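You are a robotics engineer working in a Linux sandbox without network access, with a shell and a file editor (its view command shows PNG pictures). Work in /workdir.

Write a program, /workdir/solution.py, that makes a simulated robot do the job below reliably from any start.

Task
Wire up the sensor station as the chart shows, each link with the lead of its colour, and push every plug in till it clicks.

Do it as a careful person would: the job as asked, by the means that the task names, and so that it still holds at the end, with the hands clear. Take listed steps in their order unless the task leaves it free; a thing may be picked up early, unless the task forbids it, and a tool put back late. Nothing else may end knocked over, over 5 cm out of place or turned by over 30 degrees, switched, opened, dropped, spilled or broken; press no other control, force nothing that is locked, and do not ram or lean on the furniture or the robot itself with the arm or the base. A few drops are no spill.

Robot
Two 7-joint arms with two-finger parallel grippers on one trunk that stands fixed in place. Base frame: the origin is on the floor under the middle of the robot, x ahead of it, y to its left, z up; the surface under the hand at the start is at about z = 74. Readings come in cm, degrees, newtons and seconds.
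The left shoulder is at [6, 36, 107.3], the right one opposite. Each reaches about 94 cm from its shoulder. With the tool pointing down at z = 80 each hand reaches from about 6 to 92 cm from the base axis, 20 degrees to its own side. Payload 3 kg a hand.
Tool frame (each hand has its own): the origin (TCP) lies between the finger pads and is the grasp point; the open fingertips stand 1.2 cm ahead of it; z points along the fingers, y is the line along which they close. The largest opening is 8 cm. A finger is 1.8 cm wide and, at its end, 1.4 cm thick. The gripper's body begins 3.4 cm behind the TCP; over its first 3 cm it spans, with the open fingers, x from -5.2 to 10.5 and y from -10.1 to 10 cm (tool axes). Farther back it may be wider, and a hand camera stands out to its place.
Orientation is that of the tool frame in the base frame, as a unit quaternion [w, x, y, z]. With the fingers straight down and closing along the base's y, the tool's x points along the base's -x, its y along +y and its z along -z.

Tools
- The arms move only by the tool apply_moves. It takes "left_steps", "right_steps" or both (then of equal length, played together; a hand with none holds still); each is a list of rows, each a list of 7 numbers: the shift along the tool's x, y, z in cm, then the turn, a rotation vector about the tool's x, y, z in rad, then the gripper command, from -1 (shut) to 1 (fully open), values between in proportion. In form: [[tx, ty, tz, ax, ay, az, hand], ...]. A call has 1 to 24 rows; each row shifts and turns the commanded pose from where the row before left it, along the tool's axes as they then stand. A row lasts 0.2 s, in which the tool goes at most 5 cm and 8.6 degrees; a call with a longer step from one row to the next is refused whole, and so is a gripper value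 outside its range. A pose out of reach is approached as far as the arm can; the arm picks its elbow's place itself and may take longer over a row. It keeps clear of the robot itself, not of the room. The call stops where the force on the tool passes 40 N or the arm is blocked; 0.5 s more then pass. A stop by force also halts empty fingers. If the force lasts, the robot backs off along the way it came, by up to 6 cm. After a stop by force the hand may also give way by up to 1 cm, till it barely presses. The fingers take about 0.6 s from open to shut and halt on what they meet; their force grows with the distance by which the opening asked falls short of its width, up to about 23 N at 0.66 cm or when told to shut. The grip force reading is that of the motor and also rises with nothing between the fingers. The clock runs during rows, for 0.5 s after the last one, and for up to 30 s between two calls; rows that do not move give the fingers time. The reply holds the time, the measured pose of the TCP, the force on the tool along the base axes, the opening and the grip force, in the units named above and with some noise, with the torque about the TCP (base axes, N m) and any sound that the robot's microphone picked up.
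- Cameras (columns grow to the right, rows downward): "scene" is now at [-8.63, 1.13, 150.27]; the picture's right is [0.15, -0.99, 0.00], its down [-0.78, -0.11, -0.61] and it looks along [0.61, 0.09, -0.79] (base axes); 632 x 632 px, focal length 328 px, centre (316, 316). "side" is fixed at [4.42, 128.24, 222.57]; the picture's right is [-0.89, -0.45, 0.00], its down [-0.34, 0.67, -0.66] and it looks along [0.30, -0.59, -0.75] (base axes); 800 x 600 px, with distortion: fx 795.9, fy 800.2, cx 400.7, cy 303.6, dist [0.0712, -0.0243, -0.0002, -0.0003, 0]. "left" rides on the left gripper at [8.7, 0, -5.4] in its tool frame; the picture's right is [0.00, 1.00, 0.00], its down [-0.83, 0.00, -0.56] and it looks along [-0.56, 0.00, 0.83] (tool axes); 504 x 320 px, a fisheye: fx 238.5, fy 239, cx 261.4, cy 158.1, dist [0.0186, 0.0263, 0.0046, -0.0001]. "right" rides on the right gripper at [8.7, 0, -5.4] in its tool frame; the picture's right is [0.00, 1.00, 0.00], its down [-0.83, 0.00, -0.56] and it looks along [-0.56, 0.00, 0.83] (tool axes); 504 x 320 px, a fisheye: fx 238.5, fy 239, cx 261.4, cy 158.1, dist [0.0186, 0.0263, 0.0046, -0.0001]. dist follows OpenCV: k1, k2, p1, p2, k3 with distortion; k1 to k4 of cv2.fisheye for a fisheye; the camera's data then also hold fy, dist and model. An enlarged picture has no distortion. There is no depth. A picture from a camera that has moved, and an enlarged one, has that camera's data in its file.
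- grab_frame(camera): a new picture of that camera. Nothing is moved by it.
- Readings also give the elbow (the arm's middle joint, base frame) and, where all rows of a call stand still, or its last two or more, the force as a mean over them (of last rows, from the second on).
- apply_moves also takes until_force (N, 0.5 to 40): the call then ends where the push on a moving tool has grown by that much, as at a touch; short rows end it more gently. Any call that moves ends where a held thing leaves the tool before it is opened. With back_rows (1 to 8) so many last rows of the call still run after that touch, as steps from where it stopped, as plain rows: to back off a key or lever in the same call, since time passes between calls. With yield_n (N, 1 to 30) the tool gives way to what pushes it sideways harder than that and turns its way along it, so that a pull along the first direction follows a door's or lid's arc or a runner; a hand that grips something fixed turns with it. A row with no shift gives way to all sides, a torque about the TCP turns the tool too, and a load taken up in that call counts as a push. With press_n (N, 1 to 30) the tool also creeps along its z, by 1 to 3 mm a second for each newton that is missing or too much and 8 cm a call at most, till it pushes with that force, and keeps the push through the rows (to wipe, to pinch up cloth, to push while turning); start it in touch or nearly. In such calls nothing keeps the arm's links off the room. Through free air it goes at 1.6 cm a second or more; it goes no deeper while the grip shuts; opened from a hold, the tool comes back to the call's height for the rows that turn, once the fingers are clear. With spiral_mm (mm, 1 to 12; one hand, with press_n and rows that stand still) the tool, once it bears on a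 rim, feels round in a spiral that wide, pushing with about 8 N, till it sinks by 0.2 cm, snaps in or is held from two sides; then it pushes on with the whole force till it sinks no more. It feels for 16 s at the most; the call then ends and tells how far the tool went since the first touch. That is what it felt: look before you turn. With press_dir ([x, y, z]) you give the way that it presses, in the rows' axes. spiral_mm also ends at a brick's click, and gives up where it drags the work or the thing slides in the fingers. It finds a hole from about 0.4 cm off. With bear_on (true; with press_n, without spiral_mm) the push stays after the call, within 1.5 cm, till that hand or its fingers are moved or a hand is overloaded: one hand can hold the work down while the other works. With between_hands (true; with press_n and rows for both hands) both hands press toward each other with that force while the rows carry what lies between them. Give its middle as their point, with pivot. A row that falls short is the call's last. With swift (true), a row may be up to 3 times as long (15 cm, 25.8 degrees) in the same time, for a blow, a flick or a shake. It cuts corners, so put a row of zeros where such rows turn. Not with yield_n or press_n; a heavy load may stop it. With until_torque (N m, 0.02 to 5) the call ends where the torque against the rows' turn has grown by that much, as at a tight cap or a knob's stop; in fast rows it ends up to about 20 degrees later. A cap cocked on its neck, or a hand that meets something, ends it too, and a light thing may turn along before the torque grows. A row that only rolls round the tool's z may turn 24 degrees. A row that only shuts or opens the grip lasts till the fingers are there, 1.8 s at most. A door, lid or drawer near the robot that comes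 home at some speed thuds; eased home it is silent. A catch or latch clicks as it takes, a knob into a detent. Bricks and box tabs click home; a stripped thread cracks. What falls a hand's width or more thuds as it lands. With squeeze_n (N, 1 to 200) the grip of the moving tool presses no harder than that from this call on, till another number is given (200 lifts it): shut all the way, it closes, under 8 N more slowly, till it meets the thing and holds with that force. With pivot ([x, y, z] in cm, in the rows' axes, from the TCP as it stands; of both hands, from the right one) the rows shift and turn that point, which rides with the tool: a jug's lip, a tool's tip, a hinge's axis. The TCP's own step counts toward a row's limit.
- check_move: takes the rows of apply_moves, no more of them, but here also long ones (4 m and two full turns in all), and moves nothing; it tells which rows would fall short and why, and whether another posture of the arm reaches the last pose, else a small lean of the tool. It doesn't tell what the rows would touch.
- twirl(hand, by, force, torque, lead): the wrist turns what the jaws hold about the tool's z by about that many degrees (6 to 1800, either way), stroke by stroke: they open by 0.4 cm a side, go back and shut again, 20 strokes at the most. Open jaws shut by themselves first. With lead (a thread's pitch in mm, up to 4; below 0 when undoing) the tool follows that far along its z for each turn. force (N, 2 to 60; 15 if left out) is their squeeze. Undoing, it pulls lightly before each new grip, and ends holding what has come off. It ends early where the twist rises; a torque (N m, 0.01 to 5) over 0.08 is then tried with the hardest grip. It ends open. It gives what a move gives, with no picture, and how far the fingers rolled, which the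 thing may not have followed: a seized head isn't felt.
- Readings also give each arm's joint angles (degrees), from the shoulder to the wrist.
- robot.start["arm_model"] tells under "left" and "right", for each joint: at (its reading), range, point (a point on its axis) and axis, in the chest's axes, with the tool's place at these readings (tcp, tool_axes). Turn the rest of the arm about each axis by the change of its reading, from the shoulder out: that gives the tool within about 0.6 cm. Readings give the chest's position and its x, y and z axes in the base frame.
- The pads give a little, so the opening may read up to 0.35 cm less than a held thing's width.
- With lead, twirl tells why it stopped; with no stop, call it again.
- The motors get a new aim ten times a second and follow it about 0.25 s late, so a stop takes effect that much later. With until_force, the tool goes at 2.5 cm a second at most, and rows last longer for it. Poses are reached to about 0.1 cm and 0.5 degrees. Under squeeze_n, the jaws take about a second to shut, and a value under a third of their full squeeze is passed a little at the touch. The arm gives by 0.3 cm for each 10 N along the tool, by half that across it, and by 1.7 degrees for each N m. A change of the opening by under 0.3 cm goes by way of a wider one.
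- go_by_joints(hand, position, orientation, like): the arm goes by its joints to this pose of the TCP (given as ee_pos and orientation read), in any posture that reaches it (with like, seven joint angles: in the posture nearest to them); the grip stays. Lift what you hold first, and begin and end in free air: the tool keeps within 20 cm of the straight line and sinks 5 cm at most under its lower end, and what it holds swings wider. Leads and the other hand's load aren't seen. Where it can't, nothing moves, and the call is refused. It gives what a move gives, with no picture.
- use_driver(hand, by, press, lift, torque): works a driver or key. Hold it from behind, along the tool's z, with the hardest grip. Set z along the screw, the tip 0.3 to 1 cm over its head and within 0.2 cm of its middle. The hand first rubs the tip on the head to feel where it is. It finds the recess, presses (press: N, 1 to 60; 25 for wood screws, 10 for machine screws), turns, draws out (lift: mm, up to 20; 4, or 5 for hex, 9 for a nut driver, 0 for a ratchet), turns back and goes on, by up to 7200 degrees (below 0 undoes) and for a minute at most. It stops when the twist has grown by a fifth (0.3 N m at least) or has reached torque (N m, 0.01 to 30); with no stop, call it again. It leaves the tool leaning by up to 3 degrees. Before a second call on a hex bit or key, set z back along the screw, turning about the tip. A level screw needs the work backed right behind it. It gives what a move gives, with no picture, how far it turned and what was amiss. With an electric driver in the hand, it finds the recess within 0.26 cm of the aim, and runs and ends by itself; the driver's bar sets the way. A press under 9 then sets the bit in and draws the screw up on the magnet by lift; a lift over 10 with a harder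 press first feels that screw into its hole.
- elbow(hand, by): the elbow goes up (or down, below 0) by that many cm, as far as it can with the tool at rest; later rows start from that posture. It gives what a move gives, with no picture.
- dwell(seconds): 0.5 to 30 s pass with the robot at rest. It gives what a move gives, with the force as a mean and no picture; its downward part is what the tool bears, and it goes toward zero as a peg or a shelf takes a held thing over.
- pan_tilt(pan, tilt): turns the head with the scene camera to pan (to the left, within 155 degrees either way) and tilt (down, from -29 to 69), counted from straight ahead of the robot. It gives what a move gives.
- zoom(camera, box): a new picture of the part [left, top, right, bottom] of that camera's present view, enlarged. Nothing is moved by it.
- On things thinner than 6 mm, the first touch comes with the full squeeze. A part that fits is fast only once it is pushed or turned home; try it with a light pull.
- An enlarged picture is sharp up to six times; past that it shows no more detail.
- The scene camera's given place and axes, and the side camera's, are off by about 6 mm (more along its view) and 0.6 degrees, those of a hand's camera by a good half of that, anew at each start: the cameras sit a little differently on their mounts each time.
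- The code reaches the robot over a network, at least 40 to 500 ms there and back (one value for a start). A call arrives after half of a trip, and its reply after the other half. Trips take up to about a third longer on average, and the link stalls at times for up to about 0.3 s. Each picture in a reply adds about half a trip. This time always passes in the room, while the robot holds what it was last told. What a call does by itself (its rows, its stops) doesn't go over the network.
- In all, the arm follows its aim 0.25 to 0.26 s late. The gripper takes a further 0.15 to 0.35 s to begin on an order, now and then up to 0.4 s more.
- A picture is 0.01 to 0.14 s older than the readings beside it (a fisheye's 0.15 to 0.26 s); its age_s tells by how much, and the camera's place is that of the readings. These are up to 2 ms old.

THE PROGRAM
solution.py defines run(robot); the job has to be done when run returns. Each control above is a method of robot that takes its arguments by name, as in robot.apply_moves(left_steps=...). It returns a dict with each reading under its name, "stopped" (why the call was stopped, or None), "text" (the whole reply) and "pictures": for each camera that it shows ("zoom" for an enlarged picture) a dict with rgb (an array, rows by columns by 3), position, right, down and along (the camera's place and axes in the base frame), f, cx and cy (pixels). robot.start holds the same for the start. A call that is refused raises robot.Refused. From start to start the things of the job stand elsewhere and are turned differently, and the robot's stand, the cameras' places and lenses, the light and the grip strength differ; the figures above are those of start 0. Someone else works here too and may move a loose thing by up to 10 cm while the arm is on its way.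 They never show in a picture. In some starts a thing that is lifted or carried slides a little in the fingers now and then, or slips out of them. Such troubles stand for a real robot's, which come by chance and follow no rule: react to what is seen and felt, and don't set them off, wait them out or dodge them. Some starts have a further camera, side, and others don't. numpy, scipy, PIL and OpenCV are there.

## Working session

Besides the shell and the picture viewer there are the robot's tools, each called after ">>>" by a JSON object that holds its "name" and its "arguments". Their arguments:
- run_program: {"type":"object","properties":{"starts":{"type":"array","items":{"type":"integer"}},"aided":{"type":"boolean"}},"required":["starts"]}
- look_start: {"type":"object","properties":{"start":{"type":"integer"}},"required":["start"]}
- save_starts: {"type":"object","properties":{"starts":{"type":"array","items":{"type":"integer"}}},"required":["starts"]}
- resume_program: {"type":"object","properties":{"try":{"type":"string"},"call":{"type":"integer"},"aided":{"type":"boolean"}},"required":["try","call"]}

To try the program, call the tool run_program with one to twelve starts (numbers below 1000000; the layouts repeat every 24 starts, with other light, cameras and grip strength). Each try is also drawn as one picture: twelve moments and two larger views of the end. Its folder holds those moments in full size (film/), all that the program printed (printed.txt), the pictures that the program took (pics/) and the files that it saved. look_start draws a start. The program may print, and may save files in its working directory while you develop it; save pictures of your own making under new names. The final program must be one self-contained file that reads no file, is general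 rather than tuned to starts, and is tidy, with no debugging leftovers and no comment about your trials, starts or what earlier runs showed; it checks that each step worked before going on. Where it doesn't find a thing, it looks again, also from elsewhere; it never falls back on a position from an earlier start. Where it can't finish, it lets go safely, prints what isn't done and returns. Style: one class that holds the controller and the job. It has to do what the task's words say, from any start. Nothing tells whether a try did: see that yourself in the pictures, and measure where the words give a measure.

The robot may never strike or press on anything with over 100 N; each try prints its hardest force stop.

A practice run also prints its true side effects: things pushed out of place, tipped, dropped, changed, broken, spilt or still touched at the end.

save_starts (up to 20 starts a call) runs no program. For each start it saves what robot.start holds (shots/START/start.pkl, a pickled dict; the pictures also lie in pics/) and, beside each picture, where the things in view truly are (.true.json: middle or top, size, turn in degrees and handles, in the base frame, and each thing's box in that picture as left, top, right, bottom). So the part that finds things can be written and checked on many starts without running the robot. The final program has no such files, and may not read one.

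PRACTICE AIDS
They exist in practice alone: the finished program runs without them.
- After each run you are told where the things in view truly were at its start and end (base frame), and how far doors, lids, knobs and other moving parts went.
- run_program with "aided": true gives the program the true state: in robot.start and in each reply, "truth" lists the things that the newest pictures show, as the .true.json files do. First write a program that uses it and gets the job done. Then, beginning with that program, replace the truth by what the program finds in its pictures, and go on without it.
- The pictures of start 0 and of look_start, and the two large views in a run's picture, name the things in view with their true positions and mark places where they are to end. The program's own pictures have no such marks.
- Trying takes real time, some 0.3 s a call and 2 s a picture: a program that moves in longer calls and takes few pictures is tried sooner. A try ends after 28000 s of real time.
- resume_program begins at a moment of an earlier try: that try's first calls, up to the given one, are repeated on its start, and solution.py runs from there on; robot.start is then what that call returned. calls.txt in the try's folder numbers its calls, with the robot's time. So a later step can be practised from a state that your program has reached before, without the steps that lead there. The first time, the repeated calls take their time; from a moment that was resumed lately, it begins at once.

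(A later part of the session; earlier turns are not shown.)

>>> {"name": "run_program", "arguments": {"starts": [147,146,148,150,152,155,156,159,161,164,166,167], "aided": true}}

```text
start 147: the program ran to its end; ended at 793 s after 305 calls; force stops 0; side effects: none; picture: runs/026_start147/film.png
truly, at the start (base frame, cm): orange lead middle [72.3, 56.5, 74.3]; orange plug middle [84.3, 63.1, 74.7], turned 109.0 degrees; orange plug middle [85.8, 58.9, 74.7], turned 109.0 degrees; grey lead middle [77.7, 44.4, 74.3]; grey plug middle [89.8, 49.2, 74.7], turned 115.0 degrees; grey plug middle [91.7, 45.2, 74.7], turned 115.0 degrees; purple lead middle [77.6, -13.6, 76.1]; purple plug middle [89.5, -8.3, 74.7], turned 103.0 degrees; purple plug middle [90.5, -12.6, 74.7], turned 103.0 degrees; green lead middle [62.6, -19.5, 74.3]; green plug middle [75.5, -24.0, 74.7], turned 61.0 degrees; green plug middle [73.4, -27.9, 74.7], turned 61.0 degrees
truly, at the end (base frame, cm): orange lead middle [56.4, 27.4, 76.2]; orange plug middle [67.3, 38.0, 77.9], turned 90.0 degrees; orange plug middle [67.3, 17.6, 78.0], turned -90.0 degrees; grey lead middle [54.7, 27.6, 76.0]; grey plug middle [67.3, 22.8, 78.0], turned 90.0 degrees; grey plug middle [67.3, 30.5, 78.1], turned -90.0 degrees; purple lead middle [55.3, 4.3, 75.3]; purple plug middle [67.3, -0.5, 78.0], turned -91.0 degrees; purple plug middle [67.3, 7.2, 78.0], turned 89.0 degrees; green lead middle [56.5, 2.8, 76.6]; green plug middle [67.3, -8.0, 78.0], turned -90.0 degrees; green plug middle [67.3, 12.5, 77.9], turned 89.0 degrees
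The station is wired as the chart shows; every plug has clicked.
plugged [0, 1, 2, 3, 4, 5, 6, 7] drags 3 anew 0 picks 8 presses 8 t 792.4 real 1661

start 146: the program ran to its end; ended at 1029 s after 370 calls; force stops 0; side effects: none; picture: runs/026_start146/film.png
truly, at the start (base frame, cm): orange lead middle [61.1, 67.5, 74.3]; orange plug middle [73.6, 61.7, 74.7], turned 56.0 degrees; orange plug middle [71.1, 58.0, 74.7], turned 56.0 degrees; grey lead middle [76.5, 47.1, 74.3]; grey plug middle [88.4, 54.1, 74.7], turned 111.0 degrees; grey plug middle [90.0, 50.0, 74.7], turned 111.0 degrees; purple lead middle [61.3, -9.8, 74.3]; purple plug middle [74.5, -13.6, 74.7], turned 65.0 degrees; purple plug middle [72.6, -17.6, 74.7], turned 65.0 degrees; green lead middle [78.0, -25.5, 74.3]; green plug middle [91.0, -21.1, 74.7], turned 99.0 degrees; green plug middle [91.7, -25.5, 74.7], turned 99.0 degrees
truly, at the end (base frame, cm): orange lead middle [61.3, 27.7, 75.7]; orange plug middle [72.3, 38.0, 78.0], turned 90.0 degrees; orange plug middle [72.3, 17.6, 78.0], turned 90.0 degrees; grey lead middle [61.9, 29.7, 76.2]; grey plug middle [72.3, 30.5, 78.0], turned -95.0 degrees; grey plug middle [72.3, 22.8, 78.0], turned -90.0 degrees; purple lead middle [60.0, 2.4, 75.5]; purple plug middle [72.3, 7.2, 78.0], turned -90.0 degrees; purple plug middle [72.3, -0.5, 78.0], turned -89.0 degrees; green lead middle [61.6, 2.1, 76.8]; green plug middle [72.3, 12.5, 78.0], turned -91.0 degrees; green plug middle [72.3, -8.0, 77.9], turned -88.0 degrees
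The station is wired as the chart shows; every plug has clicked.
plugged [0, 1, 2, 3, 4, 5, 6, 7] drags 3 anew 3 picks 9 presses 11 t 1028.8 real 2102

start 148: the program ran to its end; ended at 790 s after 274 calls; force stops 0; side effects: none; picture: runs/026_start148/film.png
truly, at the start (base frame, cm): orange lead middle [61.0, 59.8, 74.3]; orange plug middle [73.7, 54.5, 74.7], turned 58.0 degrees; orange plug middle [71.3, 50.8, 74.7], turned 58.0 degrees; grey lead middle [66.9, 34.4, 74.3]; grey plug middle [80.1, 38.3, 74.7], turned 97.0 degrees; grey plug middle [80.7, 33.9, 74.7], turned 97.0 degrees; purple lead middle [76.8, -28.2, 74.3]; purple plug middle [90.1, -24.7, 74.7], turned 95.0 degrees; purple plug middle [90.5, -29.1, 74.7], turned 95.0 degrees; green lead middle [64.5, -41.3, 74.3]; green plug middle [76.5, -34.6, 74.7], turned 110.0 degrees; green plug middle [78.0, -38.8, 74.7], turned 110.0 degrees; wiring chart middle [94.6, 5.3, 95.3], turned -90.0 degrees
truly, at the end (base frame, cm): orange lead middle [56.4, 17.6, 76.7]; orange plug middle [67.3, 28.0, 78.0], turned 90.0 degrees; orange plug middle [67.3, 7.6, 78.0], turned -90.0 degrees; grey lead middle [55.3, 14.4, 76.1]; grey plug middle [67.3, 12.8, 78.0], turned 89.0 degrees; grey plug middle [67.3, 20.5, 78.0], turned -90.0 degrees; purple lead middle [54.9, -6.8, 76.2]; purple plug middle [67.3, -10.5, 77.9], turned -90.0 degrees; purple plug middle [67.3, -2.8, 78.1], turned 91.0 degrees; green lead middle [56.4, -7.3, 76.3]; green plug middle [67.3, 2.4, 78.0], turned -90.0 degrees; green plug middle [67.3, -18.0, 78.0], turned 90.0 degrees
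The station is wired as the chart shows; every plug has clicked.
plugged [0, 1, 2, 3, 4, 5, 6, 7] drags 2 anew 0 picks 8 presses 8 t 788.1 real 1524

start 150: the program ran to its end; ended at 865 s after 293 calls; force stops 0; side effects: io green a on the floor; io green b on the floor; picture: runs/026_start150/film.png
truly, at the start (base frame, cm): orange lead middle [57.8, 57.8, 74.3]; orange plug middle [71.6, 58.1, 74.7], turned 82.0 degrees; orange plug middle [71.0, 53.7, 74.7], turned 82.0 degrees; grey lead middle [73.4, 42.3, 74.3]; grey plug middle [86.3, 47.0, 74.7], turned 101.0 degrees; grey plug middle [87.1, 42.7, 74.7], turned 101.0 degrees; purple lead middle [69.1, -19.6, 74.3]; purple plug middle [82.9, -20.4, 74.7], turned 74.0 degrees; purple plug middle [81.7, -24.6, 74.7], turned 73.0 degrees; green lead middle [70.4, -33.6, 74.3]; green plug middle [83.9, -31.1, 74.7], turned 91.0 degrees; green plug middle [84.0, -35.5, 74.7], turned 91.0 degrees
truly, at the end (base frame, cm): orange lead middle [56.1, 22.8, 76.2]; orange plug middle [67.3, 33.0, 77.9], turned 90.0 degrees; orange plug middle [67.3, 12.6, 78.0], turned -90.0 degrees; grey lead middle [55.0, 20.5, 75.5]; grey plug middle [67.3, 25.6, 78.1], turned 89.0 degrees; grey plug middle [67.3, 17.8, 78.0], turned -91.0 degrees; purple lead middle [56.9, 0.8, 76.7]; purple plug middle [67.3, -5.5, 78.0], turned -90.0 degrees; purple plug middle [67.3, 2.2, 78.0], turned 91.0 degrees; green lead middle [34.5, -60.0, 0.5]; green plug middle [41.0, -44.0, 0.8], turned -14.0 degrees; green plug middle [36.2, -53.7, 0.8], turned -61.0 degrees
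Not done: there is no way to take hold of the remaining leads. Links of the chart not wired, counted from the top: [4].
plugged [1, 2, 4, 5, 6, 7] drags 3 anew 0 picks 6 presses 7 t 864.5 real 1949

start 152: the program ran to its end; ended at 755 s after 302 calls; force stops 0; side effects: none; picture: runs/026_start152/film.png
truly, at the start (base frame, cm): orange lead middle [77.5, 43.2, 74.3]; orange plug middle [91.0, 41.4, 74.7], turned 77.0 degrees; orange plug middle [90.0, 37.1, 74.7], turned 77.0 degrees; grey lead middle [53.7, 43.7, 74.2]; grey plug middle [67.4, 42.1, 74.7], turned 75.0 degrees; grey plug middle [66.2, 37.9, 74.7], turned 75.0 degrees; purple lead middle [73.7, -19.1, 74.3]; purple plug middle [87.6, -18.3, 74.7], turned 77.0 degrees; purple plug middle [86.6, -22.6, 74.7], turned 77.0 degrees; green lead middle [67.5, -29.6, 74.3]; green plug middle [80.1, -35.1, 74.7], turned 57.0 degrees; green plug middle [77.7, -38.8, 74.7], turned 57.0 degrees
truly, at the end (base frame, cm): orange lead middle [56.9, 22.1, 76.3]; orange plug middle [67.3, 12.6, 78.0], turned -90.0 degrees; orange plug middle [67.3, 33.0, 77.9], turned -90.0 degrees; grey lead middle [54.8, 22.2, 75.3]; grey plug middle [67.3, 17.9, 78.1], turned 89.0 degrees; grey plug middle [67.3, 25.5, 78.0], turned 90.0 degrees; purple lead middle [55.3, 1.4, 75.6]; purple plug middle [67.3, -5.5, 78.0], turned -90.0 degrees; purple plug middle [67.3, 2.2, 78.0], turned 88.0 degrees; green lead middle [56.6, -2.5, 75.7]; green plug middle [67.3, 7.4, 78.0], turned 88.0 degrees; green plug middle [67.3, -13.0, 78.0], turned 90.0 degrees
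The station is wired as the chart shows; every plug has clicked.
plugged [0, 1, 2, 3, 4, 5, 6, 7] drags 3 anew 0 picks 8 presses 8 t 755.1 real 1536

start 155: the program ran to its end; ended at 916 s after 325 calls; force stops 0; side effects: none; picture: runs/026_start155/film.png
truly, at the start (base frame, cm): orange lead middle [78.8, 41.1, 74.3]; orange plug middle [90.0, 42.4, 74.7], turned 118.0 degrees; orange plug middle [92.1, 38.5, 74.7], turned 118.0 degrees; grey lead middle [60.5, 40.7, 74.3]; grey plug middle [74.2, 40.1, 74.7], turned 78.0 degrees; grey plug middle [73.3, 35.8, 74.7], turned 78.0 degrees; purple lead middle [59.9, -29.2, 74.3]; purple plug middle [72.9, -24.9, 74.7], turned 99.0 degrees; purple plug middle [73.6, -29.2, 74.7], turned 99.0 degrees; green lead middle [56.6, -44.2, 74.3]; green plug middle [69.8, -40.6, 74.7], turned 96.0 degrees; green plug middle [70.3, -44.9, 74.7], turned 96.0 degrees; wiring chart middle [94.4, 5.5, 95.3], turned -89.0 degrees
truly, at the end (base frame, cm): orange lead middle [58.4, 16.2, 78.1]; orange plug middle [67.3, 7.6, 77.9], turned 91.0 degrees; orange plug middle [67.3, 28.0, 78.0], turned -89.0 degrees; grey lead middle [54.9, 14.0, 76.3]; grey plug middle [67.3, 12.9, 78.0], turned 95.0 degrees; grey plug middle [67.3, 20.5, 78.0], turned -90.0 degrees; purple lead middle [62.5, 0.5, 76.7]; purple plug middle [67.3, -10.5, 78.0], turned -90.0 degrees; purple plug middle [67.3, -2.8, 78.0], turned 90.0 degrees; green lead middle [56.6, -7.6, 76.1]; green plug middle [67.3, -18.0, 78.1], turned 89.0 degrees; green plug middle [67.3, 2.4, 78.0], turned 90.0 degrees
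The station is wired as the chart shows; every plug has clicked.
plugged [0, 1, 2, 3, 4, 5, 6, 7] drags 4 anew 0 picks 8 presses 8 t 915.0 real 1836

start 156: the program ran to its end; ended at 784 s after 303 calls; force stops 0; side effects: none; picture: runs/026_start156/film.png
truly, at the start (base frame, cm): orange lead middle [60.5, 50.4, 74.3]; orange plug middle [71.5, 58.7, 74.7], turned 118.0 degrees; orange plug middle [73.6, 54.8, 74.7], turned 118.0 degrees; grey lead middle [57.9, 35.7, 74.3]; grey plug middle [70.3, 41.6, 74.7], turned 107.0 degrees; grey plug middle [71.6, 37.4, 74.7], turned 106.0 degrees; purple lead middle [61.1, -19.2, 74.3]; purple plug middle [74.5, -22.4, 74.7], turned 67.0 degrees; purple plug middle [72.8, -26.5, 74.7], turned 67.0 degrees; green lead middle [72.5, -42.0, 74.3]; green plug middle [82.5, -32.6, 74.7], turned 124.0 degrees; green plug middle [85.0, -36.3, 74.7], turned 124.0 degrees
truly, at the end (base frame, cm): orange lead middle [56.4, 22.5, 76.6]; orange plug middle [67.3, 33.0, 78.0], turned 91.0 degrees; orange plug middle [67.3, 12.6, 77.9], turned -92.0 degrees; grey lead middle [58.4, 15.8, 76.8]; grey plug middle [67.3, 17.8, 78.0], turned 90.0 degrees; grey plug middle [67.3, 25.5, 78.0], turned -90.0 degrees; purple lead middle [54.4, -2.0, 75.3]; purple plug middle [67.3, -5.5, 78.0], turned -90.0 degrees; purple plug middle [67.3, 2.2, 78.0], turned -90.0 degrees; green lead middle [56.8, -2.3, 76.1]; green plug middle [67.3, 7.4, 78.0], turned 90.0 degrees; green plug middle [67.4, -13.0, 78.0], turned 90.0 degrees
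The station is wired as the chart shows; every plug has clicked.
plugged [0, 1, 2, 3, 4, 5, 6, 7] drags 3 anew 0 picks 8 presses 8 t 783.4 real 1590

start 159: the program ran to its end; ended at 1407 s after 498 calls; force stops 0; side effects: none; picture: runs/026_start159/film.png
truly, at the start (base frame, cm): orange lead middle [59.1, 49.2, 74.4]; orange plug middle [72.5, 53.6, 74.7], turned 98.0 degrees; orange plug middle [72.5, 48.6, 74.8], turned 101.0 degrees; grey lead middle [73.5, 48.1, 74.3]; grey plug middle [87.2, 47.2, 74.7], turned 81.0 degrees; grey plug middle [86.3, 43.1, 74.7], turned 78.0 degrees; purple lead middle [55.0, -22.5, 74.2]; purple plug middle [68.3, -18.8, 74.7], turned 96.0 degrees; purple plug middle [68.8, -23.1, 74.7], turned 96.0 degrees; green lead middle [77.8, -32.2, 74.3]; green plug middle [89.7, -25.3, 74.7], turned 111.0 degrees; green plug middle [91.3, -29.4, 74.7], turned 111.0 degrees; wiring chart middle [94.4, 10.0, 95.3], turned -90.0 degrees
truly, at the end (base frame, cm): orange lead middle [55.8, 22.5, 77.2]; orange plug middle [67.3, 33.0, 77.9], turned -89.0 degrees; orange plug middle [67.3, 12.6, 78.0], turned -90.0 degrees; grey lead middle [54.4, 21.2, 76.8]; grey plug middle [67.3, 25.5, 78.0], turned 90.0 degrees; grey plug middle [67.3, 17.8, 78.0], turned 89.0 degrees; purple lead middle [54.8, 0.1, 76.2]; purple plug middle [67.3, 2.2, 78.0], turned 94.0 degrees; purple plug middle [67.3, -5.5, 78.1], turned 89.0 degrees; green lead middle [56.7, -3.1, 77.0]; green plug middle [67.3, 7.4, 78.0], turned -90.0 degrees; green plug middle [67.3, -13.0, 78.0], turned -90.0 degrees
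The station is wired as the chart shows; every plug has clicked.
plugged [0, 1, 2, 3, 4, 5, 6, 7] drags 10 anew 1 picks 9 presses 13 t 1406.1 real 2847

start 161: the program ran to its end; ended at 772 s after 273 calls; force stops 0; side effects: none; picture: runs/026_start161/film.png
truly, at the start (base frame, cm): orange lead middle [55.0, 63.9, 74.2]; orange plug middle [69.0, 63.5, 74.7], turned 83.0 degrees; orange plug middle [67.7, 59.5, 74.7], turned 79.0 degrees; grey lead middle [57.8, 57.6, 74.3]; grey plug middle [70.6, 53.0, 74.7], turned 61.0 degrees; grey plug middle [68.6, 49.1, 74.7], turned 58.0 degrees; purple lead middle [62.3, -15.7, 74.3]; purple plug middle [74.9, -10.0, 74.7], turned 105.0 degrees; purple plug middle [76.0, -14.3, 74.7], turned 105.0 degrees; green lead middle [75.6, -32.0, 74.3]; green plug middle [86.1, -23.3, 74.7], turned 120.0 degrees; green plug middle [88.4, -27.1, 74.7], turned 120.0 degrees
truly, at the end (base frame, cm): orange lead middle [56.5, 32.5, 76.2]; orange plug middle [67.3, 43.0, 78.0], turned 90.0 degrees; orange plug middle [67.3, 22.6, 78.0], turned -89.0 degrees; grey lead middle [55.1, 29.7, 76.1]; grey plug middle [67.3, 35.5, 78.0], turned -90.0 degrees; grey plug middle [67.3, 27.7, 78.0], turned -88.0 degrees; purple lead middle [57.9, 14.3, 77.1]; purple plug middle [67.3, 4.5, 77.9], turned -90.0 degrees; purple plug middle [67.3, 12.2, 77.9], turned 90.0 degrees; green lead middle [56.4, 7.4, 76.3]; green plug middle [67.3, 17.4, 78.0], turned -90.0 degrees; green plug middle [67.3, -3.0, 78.0], turned 90.0 degrees
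The station is wired as the chart shows; every plug has clicked.
plugged [0, 1, 2, 3, 4, 5, 6, 7] drags 2 anew 0 picks 8 presses 9 t 770.9 real 1627

start 164: the program ran to its end; ended at 882 s after 316 calls; force stops 0; side effects: none; picture: runs/026_start164/film.png
truly, at the start (base frame, cm): orange lead middle [81.7, 43.6, 74.3]; orange plug middle [92.7, 41.9, 74.7], turned 105.0 degrees; orange plug middle [93.9, 37.6, 74.7], turned 105.0 degrees; grey lead middle [64.5, 38.9, 74.3]; grey plug middle [77.8, 42.7, 74.7], turned 97.0 degrees; grey plug middle [78.3, 38.3, 74.7], turned 97.0 degrees; purple lead middle [70.4, -24.0, 74.3]; purple plug middle [83.2, -19.0, 74.7], turned 102.0 degrees; purple plug middle [84.1, -23.4, 74.7], turned 102.0 degrees; green lead middle [60.6, -37.4, 74.3]; green plug middle [73.6, -32.9, 74.7], turned 100.0 degrees; green plug middle [74.3, -37.3, 74.7], turned 100.0 degrees
truly, at the end (base frame, cm): orange lead middle [56.6, 22.0, 76.4]; orange plug middle [67.3, 12.6, 78.0], turned -90.0 degrees; orange plug middle [67.3, 33.0, 77.9], turned 91.0 degrees; grey lead middle [55.3, 19.5, 76.3]; grey plug middle [67.3, 17.8, 78.0], turned 90.0 degrees; grey plug middle [67.3, 25.5, 78.0], turned -89.0 degrees; purple lead middle [55.7, -0.1, 76.0]; purple plug middle [67.3, -5.5, 78.0], turned -90.0 degrees; purple plug middle [67.3, 2.2, 78.0], turned 90.0 degrees; green lead middle [57.0, -2.4, 76.1]; green plug middle [67.3, -13.0, 78.0], turned 90.0 degrees; green plug middle [67.3, 7.4, 78.0], turned 90.0 degrees
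The station is wired as the chart shows; every plug has clicked.
plugged [0, 1, 2, 3, 4, 5, 6, 7] drags 4 anew 1 picks 8 presses 9 t 881.2 real 1915

start 166: the program ran to its end; ended at 1123 s after 405 calls; force stops 0; side effects: none; picture: runs/026_start166/film.png
truly, at the start (base frame, cm): orange lead middle [75.0, 54.6, 74.3]; orange plug middle [88.7, 52.9, 74.7], turned 74.0 degrees; orange plug middle [87.4, 48.7, 74.7], turned 73.0 degrees; grey lead middle [60.9, 37.2, 74.3]; grey plug middle [72.7, 44.3, 74.7], turned 112.0 degrees; grey plug middle [74.4, 40.2, 74.7], turned 112.0 degrees; purple lead middle [67.9, -18.7, 74.3]; purple plug middle [81.6, -19.8, 74.7], turned 77.0 degrees; purple plug middle [80.5, -24.1, 74.7], turned 76.0 degrees; green lead middle [80.2, -34.6, 74.3]; green plug middle [92.7, -29.1, 74.7], turned 104.0 degrees; green plug middle [93.9, -33.4, 74.7], turned 104.0 degrees; wiring chart middle [94.4, 10.0, 95.3], turned -90.0 degrees
truly, at the end (base frame, cm): orange lead middle [56.6, 23.0, 75.8]; orange plug middle [67.3, 12.6, 78.0], turned 90.0 degrees; orange plug middle [67.3, 33.1, 78.1], turned 89.0 degrees; grey lead middle [55.3, 19.8, 75.7]; grey plug middle [67.3, 17.8, 78.0], turned -93.0 degrees; grey plug middle [67.3, 25.5, 78.0], turned -90.0 degrees; purple lead middle [59.6, -7.9, 77.0]; purple plug middle [67.3, 2.2, 78.0], turned -90.0 degrees; purple plug middle [67.3, -5.5, 78.0], turned -90.0 degrees; green lead middle [56.4, -3.0, 75.7]; green plug middle [67.3, 7.4, 78.0], turned 89.0 degrees; green plug middle [67.3, -13.0, 78.0], turned 90.0 degrees
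The station is wired as the chart shows; every plug has clicked.
plugged [0, 1, 2, 3, 4, 5, 6, 7] drags 5 anew 3 picks 8 presses 11 t 1123.1 real 2425

start 167: the program ran to its end; ended at 1106 s after 386 calls; force stops 0; side effects: none; picture: runs/026_start167/film.png
truly, at the start (base frame, cm): orange lead middle [60.3, 50.2, 74.3]; orange plug middle [72.8, 44.5, 74.7], turned 57.0 degrees; orange plug middle [70.4, 40.8, 74.7], turned 57.0 degrees; grey lead middle [62.2, 32.4, 74.3]; grey plug middle [75.9, 31.9, 74.7], turned 79.0 degrees; grey plug middle [75.1, 27.6, 74.7], turned 79.0 degrees; purple lead middle [65.7, -33.9, 74.3]; purple plug middle [79.0, -30.7, 74.7], turned 94.0 degrees; purple plug middle [79.3, -35.1, 74.7], turned 94.0 degrees; green lead middle [80.1, -37.3, 74.3]; green plug middle [93.8, -36.9, 74.7], turned 56.0 degrees; green plug middle [91.4, -40.5, 74.7], turned 56.0 degrees
truly, at the end (base frame, cm): orange lead middle [61.4, 12.4, 76.7]; orange plug middle [72.3, 23.0, 78.0], turned 90.0 degrees; orange plug middle [72.3, 2.6, 78.0], turned 49.0 degrees; grey lead middle [60.2, 9.3, 76.1]; grey plug middle [72.3, 7.8, 78.1], turned 91.0 degrees; grey plug middle [72.3, 15.5, 78.0], turned -90.0 degrees; purple lead middle [62.2, -8.1, 76.4]; purple plug middle [72.2, -7.8, 78.1], turned -89.0 degrees; purple plug middle [72.3, -15.5, 78.0], turned 90.0 degrees; green lead middle [67.8, -10.6, 76.2]; green plug middle [72.3, -23.0, 78.0], turned -90.0 degrees; green plug middle [72.3, -2.6, 78.0], turned -90.0 degrees
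The station is wired as the chart shows; every plug has clicked.
plugged [0, 1, 2, 3, 4, 5, 6, 7] drags 4 anew 3 picks 8 presses 14 t 1105.2 real 2414
```

```bash
cd /workdir && ls && wc -l src/*.py && ls runs 2>/dev/null | tail -30; python3 tmp/st.py 026_start150
```

```text
__pycache__
build.sh
pics
runs
shots
solution.py
src
src_014
src_018
src_019
src_024
src_025
src_026
start0
tmp
    81 src/a_head.py
   132 src/b_motion.py
    87 src/c_camera.py
  1258 src/core.py
   198 src/d_station.py
    11 src/dev_collect.py
    59 src/dev_job.py
    15 src/dev_rec.py
   201 src/e_leads.py
   222 src/f_plan.py
     4 src/final_run.py
   269 src/g_hands.py
    68 src/h_job.py
  2605 total
024_start45
024_start46
024_start47
024_start66
024_start72
024_start75
025_start120
025_start123
025_start125
025_start127
025_start129
025_start130
025_start133
025_start134
025_start136
025_start138
025_start139
025_start141
026_start146
026_start147
026_start148
026_start150
026_start152
026_start155
026_start156
026_start159
026_start161
026_start164
026_start166
026_start167
== 026_start150
#36 v1 relay 2 R (66 -22 11 28) (88 -44 115 0 32) (63 -28 0 28) g0.3
#59 v3 relay 2 R (69 -36 17 3) (88 -41 118 0 34) (63 -26 0 3) g0.38 <thud, thud, thud>
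#81 v5 PLUG 1 L (87 47 11) g1.42 p! P
#107 v7 PLUG 1 L (81 57 34) g1.37 P
#131 v9 PLUG 0 L (72 58 -8) g1.39 P
#157 v11 PLUG 0 L (86 59 25) g1.4 P
#180 v13 hands
#189 v17 relay 2 R (76 -40 130 3) (88 -41 119 0 36) (63 -26 0 3) 102 -38 g0.35
#213 v19 PLUG 2 R (68 -31 48) g1.4 P
#238 v21 PLUG 2 R (79 -34 -63) g1.39 P
#259 v23 hands
#277 v30 hands
```

```bash
cd /workdir && cat src/a_head.py src/b_motion.py
```

```text
"""Wires the sensor station as its chart shows.

Lengths are in cm and angles in degrees, in the base frame unless said otherwise.
The station frame has u into the sockets, v along their row to the left, and z up.
"""
import contextlib

import cv2
import numpy as np
from scipy.optimize import least_squares, linear_sum_assignment
from scipy.spatial import ConvexHull
from scipy.spatial.transform import Rotation

HANDS = ("left", "right")
SIDE = {"left": 1, "right": -1}
UP = np.array([0.0, 0.0, 1.0])
BENCH_Z = 74.0
SOCKET_RISE = 4.0            # of a socket over the bench; refined by the survey
HOLE_R, RING_R = 0.5, 1.05   # a socket's dark hole and its metal ring

# A plug along its axis, from its middle: tail, coloured body, metal sleeve, pin.
TAIL, SHOULDER, SLEEVE, FRONT, TIP = -2.75, -1.55, 0.5, 1.75, 2.75
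PLUG_R, PIN_R, CABLE_R = 0.75, 0.45, 0.23
PLUG_LENGTH = TIP - TAIL
LEAD_LENGTH = 57.0           # from tip to tip
# Spots on and round a plug: along its axis, across the line of sight, toward the camera.
PLUG_SPOTS = {part: np.array(spots) for part, spots in {
    "body": [(s, a, b) for s in (-1.5, -0.9, -0.3, 0.2) for a, b in ((-0.55, 0.5), (0, 0.75), (0.55, 0.5))],
    "tail": [(s, 0, 0.2) for s in (-2.2, -2.7, -3.2, -3.8)],
    "metal": [(s, a, b) for s in (0.85, 1.45) for a, b in ((-0.5, 0.5), (0, 0.7), (0.5, 0.5))] + [(2.3, 0, 0.3)],
    "beside": [(s, a, 0) for s in (-1.3, -0.4, 0.5, 1.4) for a in (-1.0, 1.0)],
    "ahead": [(2.6, -0.7, 0), (2.6, 0.7, 0), (3.9, -0.25, 0), (3.9, 0.25, 0)],
    "behind": [(s, a, 0) for s in (-2.7, -3.4) for a in (-0.65, 0.65)],
}.items()}
PLUG_WEIGHTS = (0.4, 0.15, 0.25, 0.2, 0.15, 0.1)
PLUG_SURE = 0.75

# The hand as boxes in the tool's axes: fingers, their roots, body, bulge, camera, wrist.
HAND_BOXES = (((-0.9, -2.7, -1.0), (0.9, 2.7, 1.2)), ((-1.5, -5.0, -3.4), (1.5, 5.0, -1.0)),
              ((-3.2, -10.2, -10.0), (3.2, 10.2, -3.4)), ((-5.2, -2.5, -8.0), (-3.2, 2.5, -4.2)),
              ((7.0, -2.0, -7.0), (10.5, 2.0, -3.9)), ((-5.5, -5.5, -28.0), (5.5, 5.5, -10.0)))
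LEEWAY = 0.7                 # the least distance that it keeps from the station
FINGER = 1.4                 # its thickness
SKIM = 0.1                   # the fingertips stay this far over the bench
PLUG_RISE = 0.77             # of the TCP over the axis of a held plug
PLUG_TILT = 17.0             # the fingers lean this far toward the plug's tip
PLUG_HOLD = -0.85            # the TCP's place along the plug
PLUG_GAP, CABLE_GAP = 2.4, 2.0
HOVER = 7.5                  # from this high over a grasp the hand looks at it
LAY = 24.0                   # from where a cable is let go to its far plug
HANG = 51.0                  # a lead held by one plug hangs down this far
STAND_OFF = 7.5              # of the TCP from the sockets while it travels along them
PARK_JOINTS = [-12.0, -45.0, -28.0, 150.0, -20.0, 72.0, -26.0]    # with the elbow up and back
MAP_STEP = 0.1
MOST_STEPS = 32


class Wiring:
    """The controller and the job."""

    def __init__(self, robot):
        self.robot = robot
        self.state = robot.start
        self.gap = {hand: 8.0 for hand in HANDS}
        self.sounds = []
        self.lenses = {hand: self.hand_lens(hand) for hand in HANDS}
        self.mount_error = {camera: np.zeros(6) for camera in HANDS + ("scene",)}
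        self.shoulder = {hand: np.array([6.0, 36.0 * SIDE[hand], 107.3]) for hand in HANDS}
        self.hand_points = np.vstack([self.box_points(*box) for box in HAND_BOXES])
        self.bench = BENCH_Z
        self.bench_felt = False
        self.edges = None
        self.bench_tint = None
        self.sockets = None
        self.links = []
        self.plugged = set()     # sockets whose plug has clicked
        self.doubtful = set()    # sockets that may hold a plug that isn't home
        self.misses = []         # where grasps have been tried
        self.relaid = []         # the leads that have been laid out anew, once for each time
        self.parked = set()

    # ------------------------------------------------------------------ motion

    @staticmethod
    def unit(v):
        return v / np.maximum(np.linalg.norm(v, axis=-1, keepdims=True), 1e-9)

    @staticmethod
    def heading(yaw):
        yaw = np.radians(yaw)
        return np.stack([np.cos(yaw), np.sin(yaw), np.zeros_like(yaw)], -1)

    @staticmethod
    def bearing(v):
        return np.degrees(np.arctan2(v[..., 1], v[..., 0]))

    @staticmethod
    def wrap(angle):
        return (angle + 180.0) % 360.0 - 180.0

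    @classmethod
    def tool_axes(cls, yaw, tilt):
        """The tool's axes as columns: fingers down, leaning by tilt toward the heading yaw."""
        yaw, tilt = np.broadcast_arrays(np.asarray(yaw, float), np.radians(tilt))
        ahead, tilt = cls.heading(yaw), tilt[..., None]
        z = ahead * np.sin(tilt) - UP * np.cos(tilt)
        y = np.cross(UP, ahead)
        return np.stack([np.cross(y, z), y, z], -1)

    def pose(self, hand):
        w, x, y, z = self.state[hand + "_orientation"]
        return np.array(self.state[hand + "_ee_pos"]), Rotation.from_quat([x, y, z, w]).as_matrix()

    def stance(self, hand):
        """The TCP, the yaw and the tilt as they are now."""
        place, axes = self.pose(hand)
        yaw = self.wrap(self.bearing(axes[:, 1]) - 90.0)
        return place, yaw, np.degrees(np.arcsin(axes[:, 2] @ self.heading(yaw)))

    def width(self, hand):
        return self.state[hand + "_gripper_width"]

    def call(self, control, **arguments):
        """Uses one of the robot's controls and keeps the sounds that it reports."""
        reply = getattr(self.robot, control)(**arguments)
        sounds = [line for line in reply["text"].splitlines() if line.startswith("heard")]
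        self.sounds += sounds
        if any("pop" in sound for sound in sounds):    # some plug has left its catch
            self.doubtful |= self.plugged
        return reply

    def play(self, hand, steps, **options):
        """Runs the steps (shift and turn); returns why they were stopped, if they were."""
        grip = self.gap[hand] / 4.0 - 1.0
        rows = [[float(x) for x in step] + [grip] for step in steps]
        self.parked.discard(hand)
        for first in range(0, len(rows), 24):
            self.state = self.call("apply_moves", **{hand + "_steps": rows[first:first + 24]}, **options)
            if self.state["stopped"]:
                break
        return self.state["stopped"]

    def heard(self, sound, since):
        return any(sound in line for line in self.sounds[since:])

    def move(self, hand, *stances, step=4.8, rest=0, **options):
        """Goes in straight lines through the stances (place, yaw, tilt)."""
        place, axes = self.pose(hand)
        start = self.stance(hand)
        steps = []
        for goal in stances:
            turn = np.hypot(goal[1] - start[1], goal[2] - start[2])
            count = int(max(1, np.ceil(np.linalg.norm(goal[0] - start[0]) / step), np.ceil(turn / 7.0)))
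            for share in np.arange(1, count + 1) / count:
                there, yaw, tilt = (a + share * (np.asarray(b) - a) for a, b in zip(start, goal))
                turned = self.tool_axes(yaw, tilt)
                twist = Rotation.from_matrix(axes.T @ turned).as_rotvec()
                twist *= min(1.0, 0.148 / max(np.linalg.norm(twist), 1e-9))
                steps.append(np.r_[axes.T @ (there - place), twist])
                place, axes = there, axes @ Rotation.from_rotvec(twist).as_matrix()
            start = goal
        return self.play(hand, steps + [np.zeros(6)] * rest, **options)

    def shift(self, hand, by, step=4.0, **options):
        """Shifts the tool without turning it."""
        count = int(max(1, np.ceil(np.linalg.norm(by) / step)))
        return self.play(hand, [np.r_[self.pose(hand)[1].T @ by / count, 0, 0, 0]] * count, **options)

    def settle(self, hand, goal, within=0.1):
        """Takes out what the arm is off from a stance in free air."""
        for _ in range(3):
            if np.linalg.norm(goal[0] - self.pose(hand)[0]) < within:
                break
            self.move(hand, (goal[0] + 0.25 * (self.pose(hand)[0] - goal[0]), *goal[1:]))
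        return np.linalg.norm(goal[0] - self.pose(hand)[0]) < 0.5

    def set_gap(self, hand, gap):
        self.gap[hand] = gap
        self.play(hand, [np.zeros(6)] * 5)

    def travel(self, hand, goal, **options):
        """Takes the empty hand to a stance, high over the station's modules."""
        place, yaw, tilt = self.stance(hand)
        height = self.bench + 17.0
        way = []
        if np.linalg.norm((goal[0] - place)[:2]) > 4.0 or abs(goal[1] - yaw) > 15.0:
            way.append((np.r_[place[:2], max(place[2], height)], yaw, tilt))
            way.append((np.r_[goal[0][:2], max(goal[0][2], height)], *goal[1:]))
        return self.move(hand, *way, goal, **options)

    def park(self):
        """Takes both arms out of the scene camera's view of the bench."""
        for hand in HANDS:
            if hand in self.parked:
                continue
            place, yaw, tilt = self.stance(hand)
            home = np.array([30.0, 60.0 * SIDE[hand], 110.0])
            self.move(hand, (np.r_[place[:2], max(place[2], self.bench + 17.0)], yaw, tilt), (home, 0.0, 0.0))
            if np.abs(np.subtract(self.state[hand + "_joint angles"], PARK_JOINTS)).max() > 10.0:
                with contextlib.suppress(self.robot.Refused):
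                    self.state = self.call("go_by_joints", hand=hand, position=home.tolist(),
                                           orientation=[0.0, 0.0, 1.0, 0.0], like=PARK_JOINTS)
            self.parked.add(hand)

    def spare_reach(self, hand, place, yaw, tilt):
        """How far stances lie within the arm's reach; below 0 where they don't."""
        arm = place - 21.0 * self.tool_axes(yaw, tilt)[..., 2] - self.shoulder[hand]
        axis = self.tool_axes(yaw, tilt)[..., 2]
        along = np.sum(arm * axis, -1)
        across = np.linalg.norm(arm - along[..., None] * axis, axis=-1)
        outward = SIDE[hand] * (yaw - self.bearing(arm))
        return np.minimum(69.8 - np.hypot(along, across - 8.8), 0.2 * (105.0 - np.maximum(outward, -outward - 40.0)))
```

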